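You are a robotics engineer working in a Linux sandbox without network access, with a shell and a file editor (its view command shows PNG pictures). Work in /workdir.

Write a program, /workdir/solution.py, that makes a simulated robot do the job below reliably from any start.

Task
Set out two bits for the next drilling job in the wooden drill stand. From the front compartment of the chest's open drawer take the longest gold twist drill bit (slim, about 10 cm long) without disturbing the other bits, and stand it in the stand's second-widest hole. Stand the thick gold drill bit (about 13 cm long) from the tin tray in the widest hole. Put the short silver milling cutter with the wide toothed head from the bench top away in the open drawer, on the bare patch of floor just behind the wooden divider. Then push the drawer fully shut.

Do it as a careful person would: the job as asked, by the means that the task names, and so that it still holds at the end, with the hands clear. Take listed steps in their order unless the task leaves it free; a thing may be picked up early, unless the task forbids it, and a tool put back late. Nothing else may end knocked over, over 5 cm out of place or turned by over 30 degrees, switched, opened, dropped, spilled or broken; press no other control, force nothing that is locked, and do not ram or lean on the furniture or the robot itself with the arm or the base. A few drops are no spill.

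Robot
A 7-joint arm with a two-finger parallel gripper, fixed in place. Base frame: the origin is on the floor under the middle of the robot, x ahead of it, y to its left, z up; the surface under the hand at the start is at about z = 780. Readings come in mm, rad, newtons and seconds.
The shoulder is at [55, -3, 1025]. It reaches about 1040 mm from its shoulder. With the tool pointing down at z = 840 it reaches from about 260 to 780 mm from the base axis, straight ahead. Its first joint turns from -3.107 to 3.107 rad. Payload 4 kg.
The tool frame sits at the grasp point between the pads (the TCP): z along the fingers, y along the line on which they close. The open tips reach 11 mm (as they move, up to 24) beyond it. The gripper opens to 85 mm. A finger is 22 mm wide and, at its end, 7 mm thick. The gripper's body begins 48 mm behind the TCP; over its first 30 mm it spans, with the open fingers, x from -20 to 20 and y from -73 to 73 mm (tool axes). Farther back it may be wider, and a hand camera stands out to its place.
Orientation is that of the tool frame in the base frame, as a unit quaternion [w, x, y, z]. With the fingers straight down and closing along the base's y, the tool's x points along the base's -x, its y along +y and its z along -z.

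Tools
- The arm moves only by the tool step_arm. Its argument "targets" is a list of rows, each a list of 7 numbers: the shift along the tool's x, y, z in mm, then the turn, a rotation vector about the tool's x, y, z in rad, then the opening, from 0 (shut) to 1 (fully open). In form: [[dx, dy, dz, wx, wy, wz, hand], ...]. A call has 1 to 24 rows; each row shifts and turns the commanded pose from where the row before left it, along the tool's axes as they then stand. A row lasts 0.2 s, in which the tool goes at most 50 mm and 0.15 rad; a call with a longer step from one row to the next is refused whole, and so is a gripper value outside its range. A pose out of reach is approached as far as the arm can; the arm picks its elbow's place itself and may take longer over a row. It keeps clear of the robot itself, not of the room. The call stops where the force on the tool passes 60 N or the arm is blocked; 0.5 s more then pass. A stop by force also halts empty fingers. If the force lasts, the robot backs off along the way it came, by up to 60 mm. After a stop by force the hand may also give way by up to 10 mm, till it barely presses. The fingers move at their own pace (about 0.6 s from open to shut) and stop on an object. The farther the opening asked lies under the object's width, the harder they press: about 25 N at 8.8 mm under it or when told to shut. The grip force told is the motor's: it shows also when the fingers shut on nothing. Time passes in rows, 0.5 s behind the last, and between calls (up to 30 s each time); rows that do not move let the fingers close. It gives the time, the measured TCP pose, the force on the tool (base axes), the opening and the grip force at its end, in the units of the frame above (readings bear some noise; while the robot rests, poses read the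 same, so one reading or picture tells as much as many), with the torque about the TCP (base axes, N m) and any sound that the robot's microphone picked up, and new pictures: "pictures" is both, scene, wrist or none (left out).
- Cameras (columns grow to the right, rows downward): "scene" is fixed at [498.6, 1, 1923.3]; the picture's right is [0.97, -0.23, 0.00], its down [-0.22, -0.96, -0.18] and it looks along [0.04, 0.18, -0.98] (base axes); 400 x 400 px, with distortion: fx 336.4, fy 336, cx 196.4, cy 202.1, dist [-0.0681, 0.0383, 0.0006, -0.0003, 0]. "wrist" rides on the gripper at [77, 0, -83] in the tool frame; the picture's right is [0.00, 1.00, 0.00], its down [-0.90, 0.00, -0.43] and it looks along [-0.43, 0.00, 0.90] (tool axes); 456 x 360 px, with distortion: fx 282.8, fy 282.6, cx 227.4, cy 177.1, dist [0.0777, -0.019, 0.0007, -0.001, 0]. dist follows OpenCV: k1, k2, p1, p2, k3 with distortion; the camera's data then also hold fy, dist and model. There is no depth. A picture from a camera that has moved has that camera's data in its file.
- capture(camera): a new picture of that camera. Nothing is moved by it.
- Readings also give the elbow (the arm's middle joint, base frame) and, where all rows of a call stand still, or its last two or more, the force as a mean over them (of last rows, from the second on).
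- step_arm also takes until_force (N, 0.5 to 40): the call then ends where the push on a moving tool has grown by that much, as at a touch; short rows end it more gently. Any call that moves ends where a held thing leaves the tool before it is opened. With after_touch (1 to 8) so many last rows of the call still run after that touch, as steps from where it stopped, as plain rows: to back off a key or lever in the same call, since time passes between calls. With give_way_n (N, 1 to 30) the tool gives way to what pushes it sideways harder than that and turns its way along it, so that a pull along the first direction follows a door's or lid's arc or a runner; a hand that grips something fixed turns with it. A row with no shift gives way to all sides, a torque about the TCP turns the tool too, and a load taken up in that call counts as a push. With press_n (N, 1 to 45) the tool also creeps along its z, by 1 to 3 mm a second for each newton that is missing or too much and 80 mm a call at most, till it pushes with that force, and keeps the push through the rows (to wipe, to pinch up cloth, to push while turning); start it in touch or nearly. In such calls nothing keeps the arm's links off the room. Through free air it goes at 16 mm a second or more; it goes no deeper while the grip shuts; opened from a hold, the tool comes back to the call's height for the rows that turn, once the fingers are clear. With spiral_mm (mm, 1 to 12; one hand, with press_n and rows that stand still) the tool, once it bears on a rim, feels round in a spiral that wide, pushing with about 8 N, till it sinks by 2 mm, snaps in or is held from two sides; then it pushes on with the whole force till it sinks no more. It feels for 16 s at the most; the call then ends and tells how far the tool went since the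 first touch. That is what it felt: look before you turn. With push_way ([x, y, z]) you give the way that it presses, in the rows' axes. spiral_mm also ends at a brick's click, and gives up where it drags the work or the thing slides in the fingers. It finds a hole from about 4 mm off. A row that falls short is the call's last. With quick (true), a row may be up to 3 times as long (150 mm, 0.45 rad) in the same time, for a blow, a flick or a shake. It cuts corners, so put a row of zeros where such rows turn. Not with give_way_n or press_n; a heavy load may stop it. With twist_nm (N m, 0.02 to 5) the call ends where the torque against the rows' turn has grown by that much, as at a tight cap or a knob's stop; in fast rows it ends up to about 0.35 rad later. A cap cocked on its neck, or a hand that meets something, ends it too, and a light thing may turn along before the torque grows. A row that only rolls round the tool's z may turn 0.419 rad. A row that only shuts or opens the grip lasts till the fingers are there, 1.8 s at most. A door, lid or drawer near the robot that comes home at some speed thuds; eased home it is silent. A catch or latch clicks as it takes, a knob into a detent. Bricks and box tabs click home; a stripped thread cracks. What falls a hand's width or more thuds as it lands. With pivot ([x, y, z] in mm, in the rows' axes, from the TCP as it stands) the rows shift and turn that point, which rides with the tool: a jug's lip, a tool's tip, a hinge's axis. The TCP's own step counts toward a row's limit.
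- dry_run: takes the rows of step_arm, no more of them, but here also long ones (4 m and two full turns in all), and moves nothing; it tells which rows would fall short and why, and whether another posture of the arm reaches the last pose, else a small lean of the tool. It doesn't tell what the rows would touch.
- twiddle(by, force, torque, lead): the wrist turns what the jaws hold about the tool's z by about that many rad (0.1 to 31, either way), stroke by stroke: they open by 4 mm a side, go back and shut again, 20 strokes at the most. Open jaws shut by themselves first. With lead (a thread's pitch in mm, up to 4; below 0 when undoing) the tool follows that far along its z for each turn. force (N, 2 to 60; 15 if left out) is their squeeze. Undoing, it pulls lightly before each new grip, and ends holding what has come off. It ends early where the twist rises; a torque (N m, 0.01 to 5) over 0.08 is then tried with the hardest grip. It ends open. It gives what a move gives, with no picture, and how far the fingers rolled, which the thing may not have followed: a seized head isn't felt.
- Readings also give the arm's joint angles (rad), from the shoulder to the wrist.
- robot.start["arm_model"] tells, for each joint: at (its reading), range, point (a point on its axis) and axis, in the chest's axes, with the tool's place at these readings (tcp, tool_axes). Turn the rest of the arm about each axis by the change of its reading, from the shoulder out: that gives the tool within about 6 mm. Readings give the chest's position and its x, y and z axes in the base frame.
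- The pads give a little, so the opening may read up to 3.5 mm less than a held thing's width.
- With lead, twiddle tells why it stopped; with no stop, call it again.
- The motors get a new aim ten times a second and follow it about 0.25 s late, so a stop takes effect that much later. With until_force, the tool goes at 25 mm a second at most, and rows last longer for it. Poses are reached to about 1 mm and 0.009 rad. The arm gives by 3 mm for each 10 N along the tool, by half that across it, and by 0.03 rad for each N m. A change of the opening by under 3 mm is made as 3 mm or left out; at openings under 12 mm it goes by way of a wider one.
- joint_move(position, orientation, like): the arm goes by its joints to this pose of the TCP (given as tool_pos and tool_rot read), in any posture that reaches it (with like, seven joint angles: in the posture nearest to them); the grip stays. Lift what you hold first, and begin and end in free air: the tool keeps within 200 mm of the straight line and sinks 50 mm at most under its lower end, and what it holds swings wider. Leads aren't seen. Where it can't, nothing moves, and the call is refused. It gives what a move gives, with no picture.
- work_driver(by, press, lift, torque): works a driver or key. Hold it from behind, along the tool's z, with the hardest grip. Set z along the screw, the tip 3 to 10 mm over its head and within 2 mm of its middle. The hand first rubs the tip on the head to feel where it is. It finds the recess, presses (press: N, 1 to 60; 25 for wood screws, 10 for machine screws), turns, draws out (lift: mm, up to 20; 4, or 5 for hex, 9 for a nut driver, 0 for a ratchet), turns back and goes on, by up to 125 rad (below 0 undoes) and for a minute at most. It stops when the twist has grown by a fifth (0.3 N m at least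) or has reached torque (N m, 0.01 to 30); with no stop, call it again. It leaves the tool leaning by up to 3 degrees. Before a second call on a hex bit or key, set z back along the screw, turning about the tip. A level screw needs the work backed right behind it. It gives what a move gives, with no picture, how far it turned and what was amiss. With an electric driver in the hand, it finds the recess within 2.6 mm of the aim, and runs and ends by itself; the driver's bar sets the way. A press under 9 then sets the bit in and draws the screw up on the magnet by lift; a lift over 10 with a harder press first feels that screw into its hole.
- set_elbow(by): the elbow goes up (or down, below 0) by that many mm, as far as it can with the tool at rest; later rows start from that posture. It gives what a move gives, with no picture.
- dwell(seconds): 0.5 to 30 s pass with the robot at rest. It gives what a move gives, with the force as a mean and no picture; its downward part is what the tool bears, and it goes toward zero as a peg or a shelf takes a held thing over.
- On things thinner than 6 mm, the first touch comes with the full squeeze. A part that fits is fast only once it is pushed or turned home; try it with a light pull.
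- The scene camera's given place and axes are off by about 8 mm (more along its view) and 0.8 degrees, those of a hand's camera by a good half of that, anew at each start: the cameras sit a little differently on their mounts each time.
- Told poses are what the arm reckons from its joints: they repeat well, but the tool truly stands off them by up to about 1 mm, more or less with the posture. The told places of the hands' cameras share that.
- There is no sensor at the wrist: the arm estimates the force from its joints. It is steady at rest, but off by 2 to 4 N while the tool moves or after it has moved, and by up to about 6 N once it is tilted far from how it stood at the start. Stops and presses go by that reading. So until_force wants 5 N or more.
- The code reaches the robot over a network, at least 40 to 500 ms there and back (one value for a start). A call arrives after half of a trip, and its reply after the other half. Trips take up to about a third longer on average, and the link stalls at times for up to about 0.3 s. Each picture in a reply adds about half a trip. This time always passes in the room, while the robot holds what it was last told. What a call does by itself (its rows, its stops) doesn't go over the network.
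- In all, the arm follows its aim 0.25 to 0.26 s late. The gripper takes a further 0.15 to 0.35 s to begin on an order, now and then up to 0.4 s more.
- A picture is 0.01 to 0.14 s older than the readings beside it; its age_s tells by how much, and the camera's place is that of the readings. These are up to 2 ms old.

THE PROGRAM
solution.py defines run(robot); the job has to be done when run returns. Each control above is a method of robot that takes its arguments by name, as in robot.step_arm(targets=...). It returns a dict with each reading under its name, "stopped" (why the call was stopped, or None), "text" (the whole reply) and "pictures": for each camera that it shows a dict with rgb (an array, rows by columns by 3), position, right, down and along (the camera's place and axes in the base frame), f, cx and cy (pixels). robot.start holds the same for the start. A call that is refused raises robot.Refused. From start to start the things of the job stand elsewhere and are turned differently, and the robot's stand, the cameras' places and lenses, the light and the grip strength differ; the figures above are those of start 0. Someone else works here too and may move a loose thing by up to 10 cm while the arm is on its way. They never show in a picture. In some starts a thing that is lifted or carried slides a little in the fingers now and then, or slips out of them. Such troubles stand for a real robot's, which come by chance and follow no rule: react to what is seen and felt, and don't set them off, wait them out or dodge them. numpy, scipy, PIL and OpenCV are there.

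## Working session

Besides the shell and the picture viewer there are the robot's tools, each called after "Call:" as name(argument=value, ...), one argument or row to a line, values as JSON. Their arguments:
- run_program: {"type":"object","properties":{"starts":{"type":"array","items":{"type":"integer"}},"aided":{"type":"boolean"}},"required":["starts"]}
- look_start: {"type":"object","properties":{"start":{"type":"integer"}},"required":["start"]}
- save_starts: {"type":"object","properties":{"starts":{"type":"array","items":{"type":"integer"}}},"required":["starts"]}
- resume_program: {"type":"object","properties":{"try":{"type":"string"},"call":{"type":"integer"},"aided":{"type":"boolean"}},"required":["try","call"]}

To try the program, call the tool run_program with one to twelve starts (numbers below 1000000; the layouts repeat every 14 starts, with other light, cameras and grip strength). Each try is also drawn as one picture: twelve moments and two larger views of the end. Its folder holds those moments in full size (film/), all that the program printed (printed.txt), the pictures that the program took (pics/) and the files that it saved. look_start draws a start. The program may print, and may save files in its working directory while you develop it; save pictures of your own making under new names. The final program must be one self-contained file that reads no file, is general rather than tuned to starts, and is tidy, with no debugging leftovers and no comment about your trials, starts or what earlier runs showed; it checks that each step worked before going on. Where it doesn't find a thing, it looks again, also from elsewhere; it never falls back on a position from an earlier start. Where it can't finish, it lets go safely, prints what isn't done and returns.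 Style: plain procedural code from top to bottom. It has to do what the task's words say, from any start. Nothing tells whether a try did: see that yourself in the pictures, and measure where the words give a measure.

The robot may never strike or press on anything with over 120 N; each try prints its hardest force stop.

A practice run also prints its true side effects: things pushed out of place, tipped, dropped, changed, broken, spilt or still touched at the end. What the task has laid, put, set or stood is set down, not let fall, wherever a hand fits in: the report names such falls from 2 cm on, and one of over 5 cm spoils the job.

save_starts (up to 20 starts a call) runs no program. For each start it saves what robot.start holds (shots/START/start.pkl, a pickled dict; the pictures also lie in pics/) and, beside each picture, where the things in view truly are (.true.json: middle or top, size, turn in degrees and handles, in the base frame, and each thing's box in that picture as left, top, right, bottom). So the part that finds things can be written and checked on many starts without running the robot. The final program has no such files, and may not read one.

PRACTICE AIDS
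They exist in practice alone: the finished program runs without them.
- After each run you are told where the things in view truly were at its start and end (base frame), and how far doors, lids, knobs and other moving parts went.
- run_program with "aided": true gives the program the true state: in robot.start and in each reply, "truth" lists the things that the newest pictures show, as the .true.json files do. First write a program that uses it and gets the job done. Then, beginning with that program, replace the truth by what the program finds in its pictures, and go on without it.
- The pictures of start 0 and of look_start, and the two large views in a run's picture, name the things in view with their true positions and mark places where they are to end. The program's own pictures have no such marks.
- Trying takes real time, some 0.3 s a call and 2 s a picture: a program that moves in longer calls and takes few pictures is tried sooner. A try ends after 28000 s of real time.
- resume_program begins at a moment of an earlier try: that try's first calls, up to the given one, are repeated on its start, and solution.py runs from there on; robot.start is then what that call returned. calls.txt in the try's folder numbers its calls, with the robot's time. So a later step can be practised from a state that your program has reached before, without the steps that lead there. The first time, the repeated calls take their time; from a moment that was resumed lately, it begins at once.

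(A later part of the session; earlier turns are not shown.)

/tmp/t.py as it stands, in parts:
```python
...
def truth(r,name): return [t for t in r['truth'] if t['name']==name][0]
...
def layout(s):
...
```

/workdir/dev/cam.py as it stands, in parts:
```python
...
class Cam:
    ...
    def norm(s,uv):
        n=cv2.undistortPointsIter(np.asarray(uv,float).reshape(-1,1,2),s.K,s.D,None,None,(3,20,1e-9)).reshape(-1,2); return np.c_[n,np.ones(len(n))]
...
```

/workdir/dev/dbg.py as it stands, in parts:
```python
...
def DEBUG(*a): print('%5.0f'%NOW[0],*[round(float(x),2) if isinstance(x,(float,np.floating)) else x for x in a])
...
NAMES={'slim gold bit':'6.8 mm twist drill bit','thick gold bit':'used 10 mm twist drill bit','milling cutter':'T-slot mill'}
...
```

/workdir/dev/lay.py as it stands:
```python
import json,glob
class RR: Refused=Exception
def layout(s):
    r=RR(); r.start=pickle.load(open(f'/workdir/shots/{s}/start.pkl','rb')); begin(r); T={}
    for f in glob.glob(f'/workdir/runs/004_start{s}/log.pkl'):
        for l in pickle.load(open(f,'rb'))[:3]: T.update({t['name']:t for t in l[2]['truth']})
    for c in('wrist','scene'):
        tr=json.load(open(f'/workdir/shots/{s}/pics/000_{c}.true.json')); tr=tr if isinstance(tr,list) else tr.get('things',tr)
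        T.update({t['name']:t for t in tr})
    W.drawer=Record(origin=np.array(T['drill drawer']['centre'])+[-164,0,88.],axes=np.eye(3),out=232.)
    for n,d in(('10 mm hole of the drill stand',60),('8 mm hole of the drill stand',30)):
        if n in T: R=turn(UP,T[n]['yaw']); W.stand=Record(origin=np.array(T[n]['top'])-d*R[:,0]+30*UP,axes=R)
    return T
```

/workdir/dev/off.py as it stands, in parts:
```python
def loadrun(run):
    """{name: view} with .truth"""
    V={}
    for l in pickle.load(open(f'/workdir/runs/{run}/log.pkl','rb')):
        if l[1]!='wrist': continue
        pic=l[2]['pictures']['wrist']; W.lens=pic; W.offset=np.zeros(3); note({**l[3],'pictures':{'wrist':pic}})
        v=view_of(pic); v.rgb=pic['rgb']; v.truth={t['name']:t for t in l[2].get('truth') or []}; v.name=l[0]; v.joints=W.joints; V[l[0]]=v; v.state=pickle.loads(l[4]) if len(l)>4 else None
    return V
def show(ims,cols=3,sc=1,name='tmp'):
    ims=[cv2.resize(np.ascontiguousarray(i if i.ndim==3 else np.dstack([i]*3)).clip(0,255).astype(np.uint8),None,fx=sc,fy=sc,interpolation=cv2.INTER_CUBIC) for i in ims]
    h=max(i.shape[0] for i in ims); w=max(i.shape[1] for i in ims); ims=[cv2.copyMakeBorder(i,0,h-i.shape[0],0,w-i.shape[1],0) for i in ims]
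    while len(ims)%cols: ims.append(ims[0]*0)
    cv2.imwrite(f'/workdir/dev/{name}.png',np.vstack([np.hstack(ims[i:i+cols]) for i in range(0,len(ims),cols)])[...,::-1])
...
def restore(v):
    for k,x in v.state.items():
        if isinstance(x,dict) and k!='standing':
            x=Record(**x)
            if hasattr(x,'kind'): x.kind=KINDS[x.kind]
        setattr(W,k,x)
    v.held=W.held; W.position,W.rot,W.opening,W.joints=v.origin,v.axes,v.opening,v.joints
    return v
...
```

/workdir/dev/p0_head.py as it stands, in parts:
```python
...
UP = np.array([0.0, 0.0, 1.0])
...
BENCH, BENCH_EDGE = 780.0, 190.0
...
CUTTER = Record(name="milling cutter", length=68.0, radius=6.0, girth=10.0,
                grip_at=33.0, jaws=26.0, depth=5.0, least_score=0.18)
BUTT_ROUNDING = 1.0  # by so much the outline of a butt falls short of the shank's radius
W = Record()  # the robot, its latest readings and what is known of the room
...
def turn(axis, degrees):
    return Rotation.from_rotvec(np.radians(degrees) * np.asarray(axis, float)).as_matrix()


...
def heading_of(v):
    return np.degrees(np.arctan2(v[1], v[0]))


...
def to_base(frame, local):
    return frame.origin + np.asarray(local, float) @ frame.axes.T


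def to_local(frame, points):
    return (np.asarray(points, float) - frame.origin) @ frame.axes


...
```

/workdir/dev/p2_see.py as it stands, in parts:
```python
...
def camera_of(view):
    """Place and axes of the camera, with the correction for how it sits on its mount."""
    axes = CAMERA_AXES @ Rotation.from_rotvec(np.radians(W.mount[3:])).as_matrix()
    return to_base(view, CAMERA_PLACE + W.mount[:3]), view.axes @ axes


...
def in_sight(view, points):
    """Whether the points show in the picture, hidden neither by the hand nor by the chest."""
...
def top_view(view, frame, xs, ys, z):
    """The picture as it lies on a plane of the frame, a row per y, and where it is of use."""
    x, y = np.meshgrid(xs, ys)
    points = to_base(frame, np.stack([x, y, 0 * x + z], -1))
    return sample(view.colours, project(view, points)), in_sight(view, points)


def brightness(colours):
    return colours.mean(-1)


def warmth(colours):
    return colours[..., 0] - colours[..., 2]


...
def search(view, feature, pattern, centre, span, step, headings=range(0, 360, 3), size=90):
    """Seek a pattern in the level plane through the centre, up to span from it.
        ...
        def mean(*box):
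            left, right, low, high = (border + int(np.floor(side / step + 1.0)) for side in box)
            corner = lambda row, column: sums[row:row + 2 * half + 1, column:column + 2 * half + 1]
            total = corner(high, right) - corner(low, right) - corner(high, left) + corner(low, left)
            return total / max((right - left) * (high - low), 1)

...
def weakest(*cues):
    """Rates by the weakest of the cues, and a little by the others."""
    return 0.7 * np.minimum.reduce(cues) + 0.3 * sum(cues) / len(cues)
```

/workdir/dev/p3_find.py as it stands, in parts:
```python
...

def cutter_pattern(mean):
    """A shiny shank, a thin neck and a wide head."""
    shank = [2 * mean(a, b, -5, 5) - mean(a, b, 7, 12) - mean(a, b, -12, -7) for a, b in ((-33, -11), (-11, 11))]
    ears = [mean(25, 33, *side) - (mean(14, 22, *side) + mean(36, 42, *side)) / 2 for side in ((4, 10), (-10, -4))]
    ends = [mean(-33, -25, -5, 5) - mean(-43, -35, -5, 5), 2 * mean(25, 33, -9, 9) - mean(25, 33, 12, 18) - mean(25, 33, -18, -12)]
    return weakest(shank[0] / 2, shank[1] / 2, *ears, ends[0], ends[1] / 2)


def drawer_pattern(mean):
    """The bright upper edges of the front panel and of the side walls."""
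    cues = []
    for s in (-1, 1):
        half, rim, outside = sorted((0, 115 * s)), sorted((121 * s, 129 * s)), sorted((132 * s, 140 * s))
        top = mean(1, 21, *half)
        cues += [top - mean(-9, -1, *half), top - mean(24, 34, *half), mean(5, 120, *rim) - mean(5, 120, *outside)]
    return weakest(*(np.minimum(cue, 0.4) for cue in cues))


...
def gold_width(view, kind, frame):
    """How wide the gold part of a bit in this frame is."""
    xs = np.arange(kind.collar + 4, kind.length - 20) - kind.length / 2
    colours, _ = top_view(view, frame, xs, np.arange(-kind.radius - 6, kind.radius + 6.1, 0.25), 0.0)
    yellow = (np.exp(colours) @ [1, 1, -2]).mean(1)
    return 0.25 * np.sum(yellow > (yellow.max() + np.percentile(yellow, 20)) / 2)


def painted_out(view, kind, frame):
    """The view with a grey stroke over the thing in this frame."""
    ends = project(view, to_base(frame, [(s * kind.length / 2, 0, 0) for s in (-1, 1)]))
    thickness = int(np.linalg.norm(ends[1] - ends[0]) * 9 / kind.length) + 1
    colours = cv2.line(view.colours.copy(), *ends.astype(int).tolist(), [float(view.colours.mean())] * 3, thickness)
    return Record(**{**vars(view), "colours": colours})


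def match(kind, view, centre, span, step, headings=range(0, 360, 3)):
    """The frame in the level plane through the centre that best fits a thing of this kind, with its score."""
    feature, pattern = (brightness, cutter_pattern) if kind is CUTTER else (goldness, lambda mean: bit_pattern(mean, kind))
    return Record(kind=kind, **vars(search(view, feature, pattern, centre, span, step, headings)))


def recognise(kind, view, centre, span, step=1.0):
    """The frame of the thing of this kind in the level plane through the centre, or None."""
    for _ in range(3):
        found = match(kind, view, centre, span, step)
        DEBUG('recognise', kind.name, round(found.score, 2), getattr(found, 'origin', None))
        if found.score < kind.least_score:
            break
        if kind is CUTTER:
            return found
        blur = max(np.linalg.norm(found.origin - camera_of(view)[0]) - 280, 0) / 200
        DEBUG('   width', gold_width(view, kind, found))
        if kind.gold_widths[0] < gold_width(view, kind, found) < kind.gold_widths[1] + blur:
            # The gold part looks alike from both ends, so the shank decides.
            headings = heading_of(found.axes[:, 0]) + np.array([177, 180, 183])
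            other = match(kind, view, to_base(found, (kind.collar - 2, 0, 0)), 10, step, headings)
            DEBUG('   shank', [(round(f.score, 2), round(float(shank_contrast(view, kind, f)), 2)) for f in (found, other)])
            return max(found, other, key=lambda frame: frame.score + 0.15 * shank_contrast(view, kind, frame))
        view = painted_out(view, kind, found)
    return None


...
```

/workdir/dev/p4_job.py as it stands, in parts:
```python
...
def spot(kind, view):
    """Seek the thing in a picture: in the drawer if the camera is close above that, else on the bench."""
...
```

```bash
cd /workdir/dev && cat dbg.py off.py t10.py o.sh sum.py build.sh x2.py; ls ../runs | tail -40
```

```text
# ---- DEV
import pickle, time, sys, traceback
np.set_printoptions(precision=2, suppress=True, linewidth=200)
LOG=[]; TR={}; NOW=[0]
def DEBUG(*a): print('%5.0f'%NOW[0],*[round(float(x),2) if isinstance(x,(float,np.floating)) else x for x in a])
_note=note
def note(reply):
    NOW[0]=reply['time']
    for t in reply.get('truth') or []: TR[t['name']]=t
    r=_note(reply)
    if reply['stopped'] and 'as was asked' not in reply['stopped']: DEBUG('STOP',reply['stopped'][:120],W.position)
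    for line in reply.get('text','').split('\n'):
        if 'sound' in line.lower() or 'heard' in line.lower(): DEBUG('SOUND',line[:120])
    return r
_look=look
def look():
    r=note(W.robot.step_arm(targets=still_rows(3),pictures='wrist')); f=sys._getframe(1)
    name='%02d_%s'%(len(LOG),f.f_code.co_name); v=view_of(r['pictures']['wrist']); v.name=name
    state={k:getattr(W,k,None) for k in('held','drawer','stand','mount')}; state['standing']=dict(W.standing)
    LOG.append((name,'wrist',{'pictures':r['pictures'],'truth':r.get('truth')},{k:v for k,v in r.items() if k!='pictures'},pickle.dumps({k:{a:b for a,b in vars(x).items() if a!='kind'}|({'kind':x.kind.name} if hasattr(x,'kind') else {}) if isinstance(x,Record) else x for k,x in state.items()})))
    return v
NAMES={'slim gold bit':'6.8 mm twist drill bit','thick gold bit':'used 10 mm twist drill bit','milling cutter':'T-slot mill'}
def TRUE(thing):
    t=TR.get(NAMES[thing.kind.name])
    if t: DEBUG('true',t['centre'],t['yaw'],'in found frame',to_local(thing,t['centre']),(t['yaw']-heading_of(thing.axes[:,0])+180)%360-180)
def SWEEP(): list(fresh_views(THICK,W.position))
def begin(robot):
    W.robot=robot; W.offset=np.zeros(3); W.hand=1.0; W.held=None; W.drawer=None; W.stand=None; W.standing={3:57,4:46}; W.arm=arm_model(robot.start); W.mount=np.zeros(6)
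    W.lens=(robot.start.get('pictures') or {}).get('wrist') or robot.capture(camera='wrist')['pictures']['wrist']
    for i in range(8): note(robot.start)
_run=run
def run(robot):
    out=sys.stdout; sys.stdout=open('debug.txt','w')
    try: _run(robot)
    except Exception: traceback.print_exc(file=sys.stdout)
    finally:
        pickle.dump(LOG,open('log.pkl','wb')); sys.stdout.close(); sys.stdout=out
        print(''.join(l for l in open('debug.txt') if not l.startswith(' '))[-400:])
def loadrun(run):
    """{name: view} with .truth"""
    V={}
    for l in pickle.load(open(f'/workdir/runs/{run}/log.pkl','rb')):
        if l[1]!='wrist': continue
        pic=l[2]['pictures']['wrist']; W.lens=pic; W.offset=np.zeros(3); note({**l[3],'pictures':{'wrist':pic}})
        v=view_of(pic); v.rgb=pic['rgb']; v.truth={t['name']:t for t in l[2].get('truth') or []}; v.name=l[0]; v.joints=W.joints; V[l[0]]=v; v.state=pickle.loads(l[4]) if len(l)>4 else None
    return V
def show(ims,cols=3,sc=1,name='tmp'):
    ims=[cv2.resize(np.ascontiguousarray(i if i.ndim==3 else np.dstack([i]*3)).clip(0,255).astype(np.uint8),None,fx=sc,fy=sc,interpolation=cv2.INTER_CUBIC) for i in ims]
    h=max(i.shape[0] for i in ims); w=max(i.shape[1] for i in ims); ims=[cv2.copyMakeBorder(i,0,h-i.shape[0],0,w-i.shape[1],0) for i in ims]
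    while len(ims)%cols: ims.append(ims[0]*0)
    cv2.imwrite(f'/workdir/dev/{name}.png',np.vstack([np.hstack(ims[i:i+cols]) for i in range(0,len(ims),cols)])[...,::-1])
def overlay(v,pts,sc=2,col=(255,0,255),im=None):
    if im is None: im=cv2.resize(v.rgb,None,fx=sc,fy=sc,interpolation=cv2.INTER_CUBIC)
    for p in project(v,np.array(pts,float).reshape(-1,3)): cv2.circle(im,tuple(np.round((p+.5)*sc-.5).astype(int).tolist()),1,col,-1)
    return im
def truecor(s):
    c=pickle.load(open('/workdir/dev/cor2.pkl','rb'))[s]; return np.r_[CAMERA_AXES@c[:3],c[3:6]]
W.mount=np.zeros(6); W.held=None; W.drawer=None

KINDS={k.name:k for k in (SLIM,THICK,CUTTER)}
def restore(v):
    for k,x in v.state.items():
        if isinstance(x,dict) and k!='standing':
            x=Record(**x)
            if hasattr(x,'kind'): x.kind=KINDS[x.kind]
        setattr(W,k,x)
    v.held=W.held; W.position,W.rot,W.opening,W.joints=v.origin,v.axes,v.opening,v.joints
    return v
def limit(poses,opening,held):
    tcp,tool=between(poses); walls,floors=obstacles(True); out=[]
    for nm,balls,boxes in (('hand',hand_balls(opening),walls+floors),('tip',tip_balls(opening,held),walls)):
        for b in boxes:
            r=min((ball_clearance(tcp[i][None]+tool[i]@bl[:3],bl[3],[b]),i,tuple(bl.round().tolist())) for i in range(len(tcp)) for bl in balls)
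            out.append((round(float(r[0]),1),nm,r[1],r[2],np.array(b[1]).tolist()))
    return sorted(out)[:3]
import sys
layout(0); DEBUG=lambda *a:None
kind={'c':CUTTER,'t':THICK,'s':SLIM}[sys.argv[1]]; R=[]
for run in sorted(os.listdir('runs')) if (os:=__import__('os')) else 0:
    if not run.startswith('027'): continue
    V=loadrun(run); restore(list(V.values())[-1]); T={}
    for v in V.values(): T.update(v.truth)
    c=np.array(T[NAMES[kind.name]]['centre']); tr=[]; fa=[]
    for n,v in V.items():
        if 'drawer_view' in n: continue
        step = 2.0 if v.origin[2] > BENCH + 400 else 1.25
        centre=np.array([v.origin[0] + 60, v.origin[1], BENCH + kind.radius + 2])
        f=Record(origin=c,axes=turn(UP,T[NAMES[kind.name]]['yaw']))
        if c[2]<900 and in_sight(v,to_base(f,[(-kind.length/2,0,0),(kind.length/2,0,0)])).all():
            m=match(kind,v,c,50 if kind is THICK else 15,step); tr.append('%s%.2f'%(n[3],m.score)+('!' if kind is CUTTER and m.axes[:,0]@f.axes[:,0]<.9 else ''))
        w=v
        if c[2]<900:
            for dy in (-8,0,8): w=painted_out(w,kind,Record(origin=to_base(f,(0,dy,0)),axes=f.axes))
        m=match(kind,w,centre,180*step,step)
        if m.score>0.6*kind.least_score: fa.append('%s%.2f@%d,%d'%(n[3],m.score,*(m.origin[:2]-W.drawer.origin[:2]))+('' if kind is CUTTER else 'w%.1f'%gold_width(v,kind,m)))
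    print(run[4:],'true',*tr,'| false',*fa)
#!/bin/bash
# offline: o.sh script.py
cd /workdir/dev; cat p[0-8]_*.py dbg.py lay.py off.py $1 > /tmp/t_$$.py; cd ..; shift; python3 /tmp/t_$$.py "$@"
import sys,re,glob,pickle
keys=sys.argv[2].split(',') if len(sys.argv)>2 else None
for d in sorted(glob.glob(f'/workdir/runs/{sys.argv[1]}*'),key=lambda d:(d.split('_start')[0],int(d.split('start')[1]))):
    L=open(d+'/debug.txt').read().replace('np.float64','').replace('array','').split('\n')
    out=[]
    for l in L:
        b=re.sub(r'\s+',' ',l[6:] if l.startswith(' ') else l).strip().replace('[ ','[')
        if not b: continue
        if keys is None or any(b.startswith(k) for k in keys) or not l.startswith(' '): out.append(b[:int(sys.argv[3]) if len(sys.argv)>3 else 90])
    print(d.split('/')[-1],' | '.join(out))
#!/bin/bash
# usage: build.sh parts...   -> solution.py
cd /workdir/dev; cat "$@" > ../solution.py; python3 -m py_compile ../solution.py && wc -l ../solution.py

def _run(robot):
    begin(robot); W.drawer=Record(origin=np.array([523.,150,1139]),axes=np.eye(3),out=234.); W.stand=Record(origin=np.array([444.,399,820]),axes=turn(UP,-150))
    real=robot.step_arm
    class R:
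        Refused=robot.Refused
        def step_arm(self,**k):
            r=real(**k); DEBUG(len(k['targets']),r['tool_pos'],r['joint angles'],r['stopped'],[l for l in r['text'].split('\n') if l.split(':')[0] not in r][:3],[x for x in r if x not in robot.start]); return r
        def __getattr__(self,n): return getattr(robot,n)
    W.robot=R()
    p=np.array([453,150-520,BENCH]); plan=choose([Record(poses=[aimed(p,340,attitude(0,22))],cost=0)],W.opening); DEBUG(plan.joints,plan.poses[0][0],route(W.joints,plan.joints))
    travel(plan.joints)
004_start0
004_start11
004_start5
004_start9
005_start5
006_start0
007_start0
008_start0
009_start0
010_start0
011_start0
012_start0
013_start0
014_start0
015_start0
016_start0
017_start0
018_start0
019_start0
020_start0
021_start0
022_start0
023_start0
024_start1
024_start10
024_start2
024_start3
024_start4
024_start6
025_start10
026_start10
027_start11
027_start12
027_start13
027_start5
027_start6
027_start7
027_start8
027_start9
028_start8
```

```bash
cd /workdir/dev && cat > t11.py <<'EOF'
import sys,os
layout(0); DEBUG=lambda *a:None
kind=CUTTER; ims=[]; fims=[]
def crop(v,f,txt):
    c,u=top_view(v,f,np.arange(-60,60.1,0.6),np.arange(-36,36.1,0.6),0.0)
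    im=np.ascontiguousarray((np.exp(c)-12).clip(0,255).astype(np.uint8)); cv2.putText(im,txt,(2,12),0,0.4,(255,255,0),1); return im
for run in sorted(os.listdir('runs')):
    if not run.startswith('027'): continue
    V=loadrun(run); restore(list(V.values())[-1]); T={}
    for v in V.values(): T.update(v.truth)
    c=np.array(T[NAMES[kind.name]]['centre']); k=0
    for n,v in V.items():
        if 'drawer_view' in n: continue
        step = 2.0 if v.origin[2] > BENCH + 400 else 1.25
        centre=np.array([v.origin[0] + 60, v.origin[1], BENCH + kind.radius + 2])
        f=Record(origin=c,axes=turn(UP,T[NAMES[kind.name]]['yaw']))
        if in_sight(v,to_base(f,[(-kind.length/2,0,0),(kind.length/2,0,0)])).all() and (step<2 or k==0):
            m=match(kind,v,c,15,step); ims.append(crop(v,m,'%s %s %.2f'%(run[9:],n[:4],m.score))); k+=1
        w=v
        for dy in (-8,0,8): w=painted_out(w,kind,Record(origin=to_base(f,(0,dy,0)),axes=f.axes))
        m=match(kind,w,centre,180*step,step)
        if m.score>0.22: fims.append((m.score,crop(v,m,'%s %s %.2f'%(run[9:],n[:4],m.score))))
show(ims,6,1,'tmp'); fims.sort(key=lambda x:-x[0]); show([x[1] for x in fims[:36]],6,1,'tmp2')
print(len(ims),len(fims))
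EOF
time ./o.sh t11.py
```

```text
20 75
real	0m53.167s
user	0m57.246s
sys	0m2.421s
```

View /workdir/dev/tmp.png

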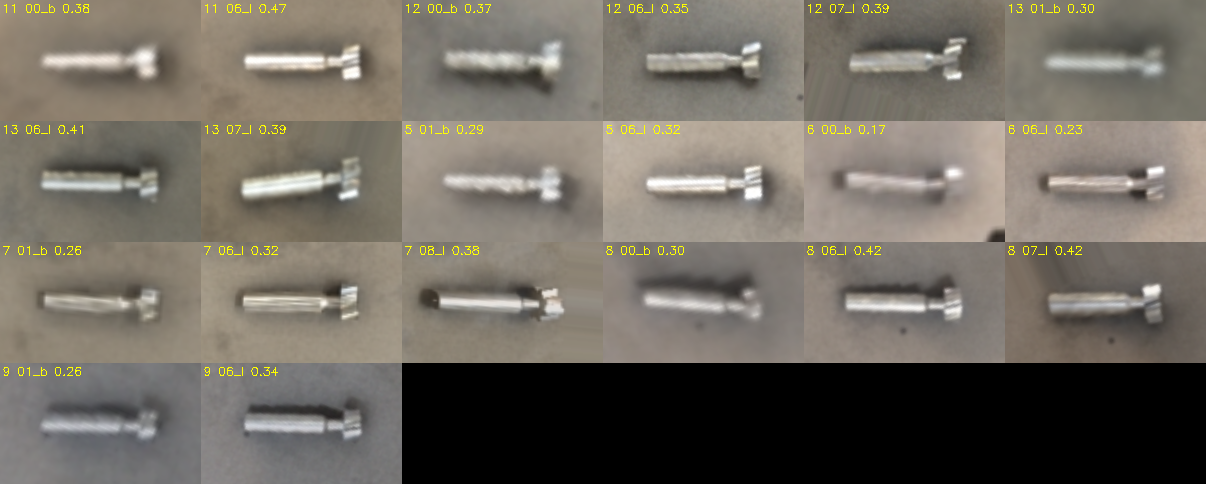

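View /workdir/dev/tmp2.png

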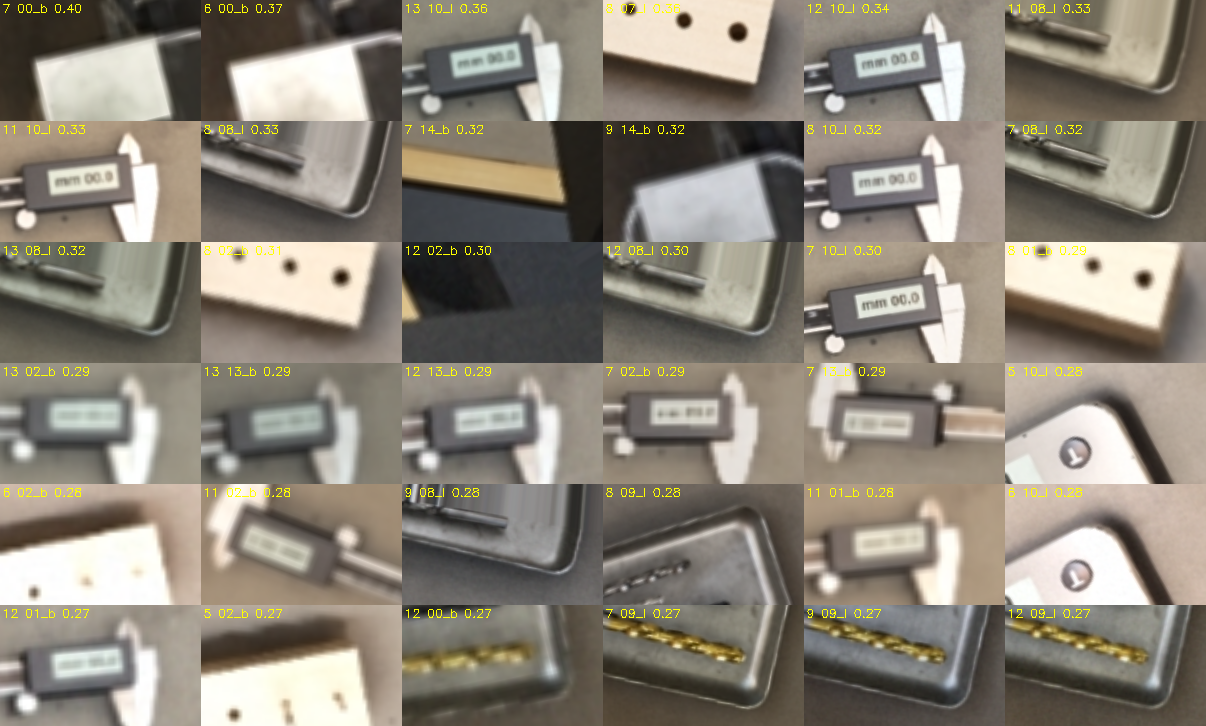

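```bash
cd /workdir/dev && cat > t12.py <<'EOF'
import sys,os
layout(0); DEBUG=lambda *a:None
def pA(mean):
    shank=[mean(a,a+15,-4,4)-np.maximum(mean(a,a+15,7,12),mean(a,a+15,-12,-7)) for a in (-33,-18,-3)]
    head=mean(25,33,-9,9)
    ends=[mean(-33,-25,-4,4)-mean(-44,-36,-5,5), head-np.maximum.reduce([mean(37,44,-9,9),mean(24,34,13,19),mean(24,34,-19,-13)])]
    ears=[mean(25,33,*side)-mean(14,22,*side) for side in ((5,10),(-10,-5))]
    return weakest(*shank,*ends,*ears)
def pB(mean):
    around=[mean(a,a+22,*side) for a in (-34,-11,12) for side in ((13,21),(-21,-13))]+[mean(-50,-40,-10,10),mean(40,50,-10,10)]
    return pA(mean)-0.3*(np.maximum.reduce(around)-np.minimum.reduce(around))
def pC(mean):
    shank=[mean(a,a+15,-4,4)-np.maximum(mean(a,a+15,7,12),mean(a,a+15,-12,-7)) for a in (-33,-18,-3)]
    ears=[mean(25,33,*side)-(mean(14,22,*side)+mean(36,42,*side))/2 for side in ((4,10),(-10,-4))]
    butt=mean(-33,-25,-4,4)-mean(-44,-36,-5,5)
    around=[mean(a,a+22,*side) for a in (-34,-11,12) for side in ((13,21),(-21,-13))]+[mean(-50,-40,-10,10),mean(40,50,-10,10)]
    return weakest(*shank,*ears,butt)-0.3*(np.maximum.reduce(around)-np.minimum.reduce(around))
cutter_pattern=globals()[sys.argv[1]]
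kind=CUTTER
for run in sorted(os.listdir('runs')):
    if not run.startswith(tuple(sys.argv[2].split(','))): continue
    V=loadrun(run); restore(list(V.values())[-1]); T={}; tr=[]; fa=[]
    for v in V.values():
        for k,t in v.truth.items(): T.setdefault(k,t)
    c=np.array(T[NAMES[kind.name]]['centre']); f=Record(origin=c,axes=turn(UP,T[NAMES[kind.name]]['yaw']))
    for n,v in V.items():
        if not any(x in n for x in ('bench_view','low_view','come_over','last_look')): continue
        t=v.truth.get(NAMES[kind.name])
        if t and t['centre'][2]>900: continue
        step = 2.0 if v.origin[2] > BENCH + 400 else 1.25 if 'view' in n else 1.0
        centre=np.array([v.origin[0] + 60, v.origin[1], BENCH + kind.radius + 2])
        if t and in_sight(v,to_base(f,[(-kind.length/2,0,0),(kind.length/2,0,0)])).all():
            m=match(kind,v,c,15,step); tr.append('%s%.2f'%(n[3:5],m.score)+('!' if m.axes[:,0]@f.axes[:,0]<.9 else ''))
        if 'view' not in n: continue
        w=v
        for dy in (-8,0,8): w=painted_out(w,kind,Record(origin=to_base(f,(0,dy,0)),axes=f.axes))
        m=match(kind,w,centre,180*step,step)
        if np.linalg.norm(m.origin-c)>30: fa.append((m.score,'%s%.2f@%d,%d'%(n[3],m.score,*(m.origin[:2]-W.drawer.origin[:2]))))
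    print(run[4:],'true',*tr,'| false',*[x[1] for x in sorted(fa)[::-1][:3]])
EOF
(./o.sh t12.py pA 027,024 > /tmp/A.txt & ./o.sh t12.py pC 027,024 > /tmp/C.txt; wait); cat /tmp/A.txt; echo; cat /tmp/C.txt
```

```text
start1 true be0.25 be0.14 be0.21 lo0.27 co0.20 la0.04 | false b0.20@123,-353 b0.19@121,-352 b0.17@152,377
start10 true be0.19 be0.16 lo0.21 co0.19 la0.10 | false b0.17@124,-355 b0.13@33,-255 b0.12@158,376
start2 true be0.14 lo0.24 co0.22 la0.27 | false b0.15@128,-356 b0.13@128,-353 b0.12@161,354
start3 true be0.17 be0.36 be0.13 lo0.38 co0.38 la0.24 | false b0.18@124,-353 l0.17@35,-256 b0.13@333,-562
start4 true be0.11! be0.36 lo0.40 co0.25 la0.15 | false b0.19@127,-356 b0.17@127,-354 l0.16@34,-255
start6 true be0.15 be0.14 be0.13 | false b0.14@124,-354 b0.11@124,-353 b0.10@-54,207
start11 true be0.40 be0.46 be0.36 lo0.50 be0.44 be0.40 | false l0.18@40,-330 b0.17@129,-353 l0.17@34,-257
start12 true be0.39 be0.29 be0.31 lo0.31 lo0.37 be0.29 be0.34 | false l0.17@158,377 l0.16@38,-343 b0.16@124,-355
start13 true be0.31 be0.39 lo0.36 lo0.44 be0.35 | false b0.21@151,302 l0.17@38,-333 l0.16@40,-326
start5 true be0.31 be0.24 lo0.34 be0.28 | false b0.16@124,-353 l0.16@40,-328 l0.14@31,-253
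start6 true be0.15 be0.14 lo0.21 be0.16 | false l0.15@40,-326 l0.14@34,-300 b0.14@125,-354
start7 true be0.26 lo0.27 lo0.38 be0.30 | false l0.17@39,-330 b0.16@334,-442 b0.14@-285,16
start8 true be0.24 be0.31 be0.38 lo0.38 lo0.40 | false b0.21@121,-351 l0.18@38,-329 l0.16@31,-253
start9 true be0.27 be0.36 lo0.29 be0.32 | false l0.16@33,-302 b0.16@123,-356 l0.16@33,-253

start1 true be0.28 be0.08 be0.21 lo0.31 co0.25 la0.11 | false l0.12@33,-244 b0.08@332,-561 b0.06@145,294
start10 true be0.10 be0.09 lo0.16 co0.15 la0.09 | false b0.04@143,402 b0.04@27,-505 b0.03@145,401
start2 true be0.11 lo0.25 co0.22 la0.25 | false b0.07@156,201 b0.05@40,-522 l0.05@-277,163
start3 true be0.09 be0.32 be0.06 lo0.39 co0.42 la0.20 | false l0.14@35,-249 b0.03@162,273 b0.02@332,-568
start4 true be0.15 be0.30 lo0.36 co0.34 la0.16 | false l0.08@33,-250 b0.05@108,-383 b0.05@168,278
start6 true be0.12 be0.20 be0.13 | false b0.03@37,-524 b0.03@150,201 b0.02@126,279
start11 true be0.36 be0.43 be0.31 lo0.49 be0.42 be0.34 | false l0.11@36,-251 l0.08@35,-247 l0.08@161,371
start12 true be0.25 be0.25 be0.29 lo0.27 lo0.36 be0.28 be0.19 | false l0.12@34,-251 b0.10@151,201 l0.09@160,372
start13 true be0.23 be0.32 lo0.32 lo0.35 be0.28 | false l0.12@34,-251 b0.11@150,302 l0.08@16,537
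start5 true be0.25 be0.20 lo0.30 be0.22 | false l0.10@31,-248 l0.06@34,-248 l0.06@160,372
start6 true be0.12 be0.20 lo0.29 be0.20 | false l0.11@34,-251 l0.07@35,-247 l0.05@159,349
start7 true be0.24 lo0.30 lo0.29 be0.25 | false l0.09@34,-252 l0.08@34,-253 l0.05@145,401
start8 true be0.19 be0.24 be0.28 lo0.36 lo0.32 | false l0.10@31,-246 l0.09@34,-248 l0.09@34,-253
start9 true be0.23 be0.30 lo0.31 be0.27 | false l0.14@32,-251 l0.07@32,-249 l0.06@32,-250
```

```bash
cd /workdir/dev && python3 - <<'EOF'
s=open('t12.py').read()
head=s[:s.index('cutter_pattern=globals()')]
open('t13.py','w').write(head+'''
cutter_pattern=pC; kind=CUTTER; ims=[]
def crop(v,f,txt):
    c,u=top_view(v,f,np.arange(-60,60.1,0.6),np.arange(-36,36.1,0.6),0.0)
    im=np.ascontiguousarray((np.exp(c)-12).clip(0,255).astype(np.uint8)); im[~u]//=2; cv2.putText(im,txt,(2,12),0,0.4,(255,255,0),1); return im
for run in sorted(os.listdir('runs')):
    if not run.startswith(('024','023')) or run.endswith('t6'): continue
    V=loadrun(run); restore(list(V.values())[-1]); T={}
    for v in V.values():
        for k,t in v.truth.items(): T.setdefault(k,t)
    c=np.array(T[NAMES[kind.name]]['centre'])
    L=list(V.values()); i=[j for j,v in enumerate(L) if 'low_view' in v.name][-1]
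    for v in L[i:i+3]:
        m=match(kind,v,c,15,0.8); ims.append(crop(v,m,'%s %s %.2f'%(run[9:],v.name[:5],m.score)))
    v=L[i]; m=match(kind,v,W.drawer.origin+[33,-250,-352],15,1.25); ims.append(crop(v,m,'%s %s %.2f'%(run[9:],v.name[:5],m.score)))
    ims.append(cv2.resize(L[i+2].rgb,(152,120)));ims.append(cv2.resize(L[-1].rgb,(152,120)))
show(ims,6,1,'tmp')
''')
EOF
./o.sh t13.py
```

```text
(no output)
```

View /workdir/dev/tmp.png

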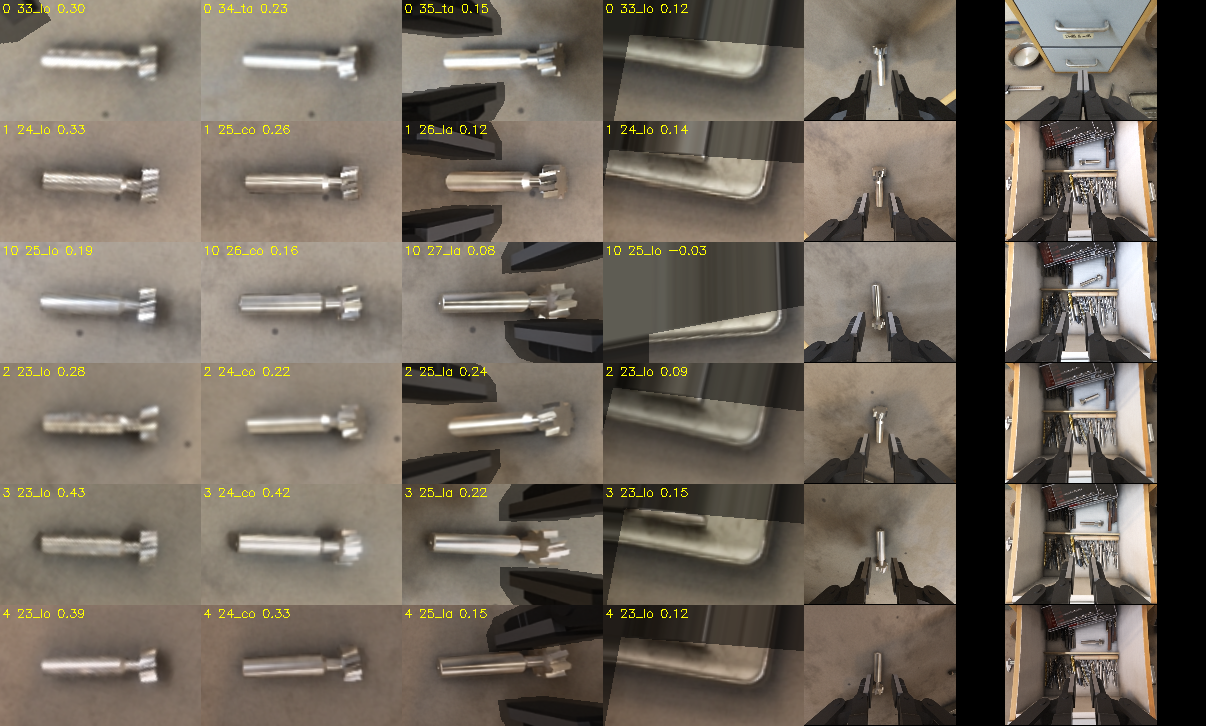

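```bash
cd /workdir/dev && python3 - <<'EOF'
s=open('t12.py').read()
s=s.replace("cutter_pattern=globals()[sys.argv[1]]","""cutter_pattern=pC; K=float(sys.argv[1])
def shine(colours):
    grey=brightness(colours)
    return grey+K*np.abs(grey-gaussian_filter(grey,1.5))
def match(kind, view, centre, span, step, headings=range(0, 360, 3)):
    return Record(kind=kind, **vars(search(view, shine, pC, centre, span, step, headings)))
""")
s=s.replace("""        m=match(kind,w,centre,180*step,step)
""","""        for _ in range(3):
            m=match(kind,w,centre,180*step,step)
            if in_sight(v,to_base(m,[(x,y,0) for x in (-40,40) for y in (-15,15)])).all(): break
            w=painted_out(w,kind,m)
        else: continue
""")
open('t14.py','w').write(s)
EOF
(./o.sh t14.py 0 027,024 > /tmp/A.txt & ./o.sh t14.py 2 027,024 > /tmp/C.txt; wait); cat /tmp/A.txt; echo; cat /tmp/C.txt
```

```text
start1 true be0.28 be0.08 be0.21 lo0.31 co0.25 la0.11 | false b0.08@332,-561 b0.05@159,254 b0.04@106,-382
start10 true be0.10 be0.09 lo0.16 co0.15 la0.09 | false b0.04@143,402 b0.04@27,-505 b0.03@145,401
start2 true be0.11 lo0.25 co0.22 la0.25 | false b0.07@156,201 b0.05@40,-522 b0.04@80,-383
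start3 true be0.09 be0.32 be0.06 lo0.39 co0.42 la0.20 | false b0.03@162,273 b0.02@332,-568 b0.02@59,-521
start4 true be0.15 be0.30 lo0.36 co0.34 la0.16 | false b0.05@108,-383 b0.05@168,278 b0.04@339,-567
start6 true be0.12 be0.20 be0.13 | false b0.03@37,-524 b0.03@150,201
start11 true be0.36 be0.43 be0.31 lo0.49 be0.42 be0.34 | false l0.11@36,-251 l0.08@161,371 l0.07@34,-514
start12 true be0.25 be0.25 be0.29 lo0.27 lo0.36 be0.28 be0.19 | false b0.10@151,201 l0.09@160,372 l0.05@34,-254
start13 true be0.23 be0.32 lo0.32 lo0.35 be0.28 | false l0.07@20,-484 l0.07@160,374 l0.06@34,-252
start5 true be0.25 be0.20 lo0.30 be0.22 | false l0.06@34,-248 l0.06@160,372 b0.04@150,280
start6 true be0.12 be0.20 lo0.29 be0.20 | false l0.07@35,-247 l0.05@159,349 b0.04@25,-485
start7 true be0.24 lo0.30 lo0.29 be0.25 | false l0.08@34,-253 l0.05@145,401 l0.05@34,-320
start8 true be0.19 be0.24 be0.28 lo0.36 lo0.32 | false l0.10@31,-246 l0.09@34,-248 l0.09@34,-253
start9 true be0.23 be0.30 lo0.31 be0.27 | false l0.06@32,-250 l0.04@146,400 l0.04@31,-319

start1 true be0.45 be0.29 be0.44 lo0.45 co0.44 la0.28 | false b0.12@28,-503 b0.12@144,307 b0.09@104,-382
start10 true be0.30 be0.26 lo0.33 co0.26 la0.29 | false b0.14@163,296 b0.12@161,289 b0.07@27,-504
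start2 true be0.16 lo0.35 co0.28 la0.37 | false b0.13@155,219 b0.08@30,-501 b0.05@107,-382
start3 true be0.21 be0.41 be0.09 lo0.47 co0.46 la0.28 | false l0.15@34,-248 b0.11@148,221 b0.10@103,-380
start4 true be0.26 be0.54 lo0.50 co0.47 la0.26 | false b0.20@108,-382 b0.15@154,220 b0.10@34,-512
start6 true be0.09 be0.29 be0.17 | false b0.08@150,219 b0.06@37,-522
start11 true be0.54 be0.57 be0.40 lo0.61 be0.56 be0.53 | false l0.13@161,373 b0.13@156,219 l0.11@23,-485
start12 true be0.36 be0.36 be0.41 lo0.39 lo0.44 be0.35 be0.24 | false l0.16@160,373 b0.13@150,219 b0.11@28,-501
start13 true be0.31 be0.40 lo0.39 lo0.43 be0.29 | false l0.11@26,-499 l0.10@161,373 b0.07@27,-501
start5 true be0.39 be0.31 lo0.40 be0.36 | false l0.14@160,372 l0.10@27,-499 b0.08@27,-501
start6 true be0.09 be0.29 lo0.38 be0.24 | false b0.11@164,285 l0.09@159,350 l0.09@27,-499
start7 true be0.36 lo0.38 lo0.40 be0.35 | false b0.12@26,-503 l0.11@158,372 b0.10@27,-506
start8 true be0.30 be0.27 be0.31 lo0.46 lo0.42 | false l0.13@158,372 l0.09@30,-245 l0.09@27,-501
start9 true be0.34 be0.40 lo0.39 be0.41 | false l0.12@158,372 b0.09@148,219 b0.09@25,-504
```

```bash
cd /workdir/dev && python3 - <<'EOF'
s=open('p3_find.py').read()
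a=s.index('def cutter_pattern'); b=s.index('def drawer_pattern')
s=s[:a]+'''def cutter_pattern(mean):
    """A shiny shank, a thin neck and a wide head, on plain ground."""
    shank = [mean(a, a + 15, -4, 4) - np.maximum(mean(a, a + 15, 7, 12), mean(a, a + 15, -12, -7)) for a in (-33, -18, -3)]
    ears = [mean(25, 33, *side) - (mean(14, 22, *side) + mean(36, 42, *side)) / 2 for side in ((4, 10), (-10, -4))]
    butt = mean(-33, -25, -4, 4) - mean(-44, -36, -5, 5)
    ground = [mean(a, a + 22, *side) for a in (-34, -11, 12) for side in ((13, 21), (-21, -13))]
    ground += [mean(-50, -40, -10, 10), mean(40, 50, -10, 10)]
    return weakest(*shank, *ears, butt) - 0.3 * np.ptp(ground, axis=0)


'''+s[b:]
s=s.replace("(brightness, cutter_pattern) if kind","(shine, cutter_pattern) if kind")
s=s.replace("""        if kind is CUTTER:
            return found
        blur = max(np.linalg.norm(found.origin - camera_of(view)[0]) - 280, 0) / 200
        DEBUG('   width', gold_width(view, kind, found))
        if kind.gold_widths[0] < gold_width(view, kind, found) < kind.gold_widths[1] + blur:
""","""        blur = max(np.linalg.norm(found.origin - camera_of(view)[0]) - 280, 0) / 200
        if kind is CUTTER:
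            if in_sight(view, to_base(found, [(x, y, 0) for x in (-36, 36) for y in (-10, 10)])).all():
                return found
        elif kind.gold_widths[0] < gold_width(view, kind, found) < kind.gold_widths[1] + blur:
""")
open('p3_find.py','w').write(s)
s=open('p2_see.py').read()
s=s.replace('''def warmth(colours):''','''def shine(colours):
    """High for bare steel, which is bright or full of glints."""
    grey = brightness(colours)
    return grey + 2 * np.abs(grey - gaussian_filter(grey, 1.5))


def warmth(colours):''')
open('p2_see.py','w').write(s)
s=open('p0_head.py').read()
s=s.replace("least_score=0.18","least_score=0.19")
open('p0_head.py','w').write(s)
EOF
cat > t15.py <<'EOF'
import sys,os
layout(0); DEBUG=lambda *a:None
kind=CUTTER
for run in sorted(os.listdir('runs')):
    if not run.startswith(('024','023')) or run.endswith('t6'): continue
    V=loadrun(run); restore(list(V.values())[-1]); T={}
    for v in V.values():
        for k,t in v.truth.items(): T.setdefault(k,t)
    t=T[NAMES[kind.name]]; f=Record(origin=np.array(t['centre']),axes=turn(UP,t['yaw']))
    L=list(V.values()); i=[j for j,v in enumerate(L) if 'low_view' in v.name][-1]
    a=spot(kind,L[i]); b=recognise(kind,L[i+1],a.origin,130); c=match(kind,L[i+2],b.origin,12,0.6,heading_of(b.axes[:,0])+np.arange(-12,13,2))
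    print(run,*[(round(m.score,2),to_local(f,m.origin)[:2].round(1).tolist(),round(heading_of(f.axes.T@m.axes[:,0]))) for m in (a,b,c)])
    m=spot(kind,L[-1]); print('   in drawer',m and (round(m.score,2),to_local(W.drawer,m.origin).round()))
EOF
./o.sh t15.py; ./o.sh t10.py s
```

```text
023_start0 (0.41, [1.7, 1.0], -2) (0.34, [0.6, 0.0], -2) (0.21, [-0.6, 0.6], 0)
   in drawer None
024_start1 (0.41, [0.3, -0.2], -3) (0.43, [-3.7, -0.2], 0) (0.25, [-4.3, 1.0], 0)
   in drawer None
024_start10 (0.32, [1.4, -1.9], -2) (0.27, [3.4, -1.8], 1) (0.25, [5.9, -1.3], -1)
   in drawer None
024_start2 (0.36, [-1.2, -0.9], -2) (0.28, [-1.3, 1.1], 1) (0.36, [-4.3, 2.2], 3)
   in drawer None
024_start3 (0.48, [0.8, 2.3], -3) (0.46, [4.6, 0.9], -6) (0.26, [9.5, 2.5], -2)
   in drawer None
024_start4 (0.5, [-2.3, 2.0], 2) (0.47, [-1.2, 1.0], 2) (0.26, [4.7, 2.0], 4)
   in drawer None
start11 true | false b0.44@120,-351w9.0 b0.44@119,-323w8.8 l0.66@113,-317w7.5 b0.46@118,-324w8.8 b0.41@120,-350w9.0
start12 true | false b0.41@116,-350w8.5 b0.40@114,-324w8.5 b0.27@234,106w8.5 l0.68@116,-352w7.5 b0.39@116,-349w8.5 b0.38@117,-351w8.5
start13 true | false b0.37@112,-316w9.0 b0.40@116,-352w8.8 l0.64@115,-350w7.2 l0.43@232,85w10.2 b0.32@115,-350w8.8 b0.35@112,-316w9.2
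start5 true | false b0.50@116,-350w8.2 b0.51@116,-353w8.8 l0.69@116,-352w7.2 b0.42@112,-321w9.2 b0.43@115,-348w8.5
start6 true | false b0.50@118,-350w8.5 b0.48@115,-321w8.5 l0.31@-283,-200w13.5 l0.77@115,-351w7.0 b0.44@114,-322w8.8 b0.52@118,-348w8.5
start7 true | false b0.49@114,-355w8.8 b0.41@116,-353w8.5 l0.66@116,-352w7.2 b0.44@111,-323w8.8 b0.49@114,-354w8.5
start8 true | false b0.46@113,-351w8.8 b0.46@109,-318w8.8 l0.70@112,-318w8.0
start9 true | false b0.44@114,-353w8.8 b0.47@114,-354w8.2 l0.73@115,-351w7.8 b0.43@116,-353w8.8 b0.44@113,-352w8.5
```

```bash
cd /workdir && dev/build.sh p0_head.py p1_arm.py p2_see.py p3_find.py p4_job.py dbg.py
```

```text
1501 ../solution.py
```

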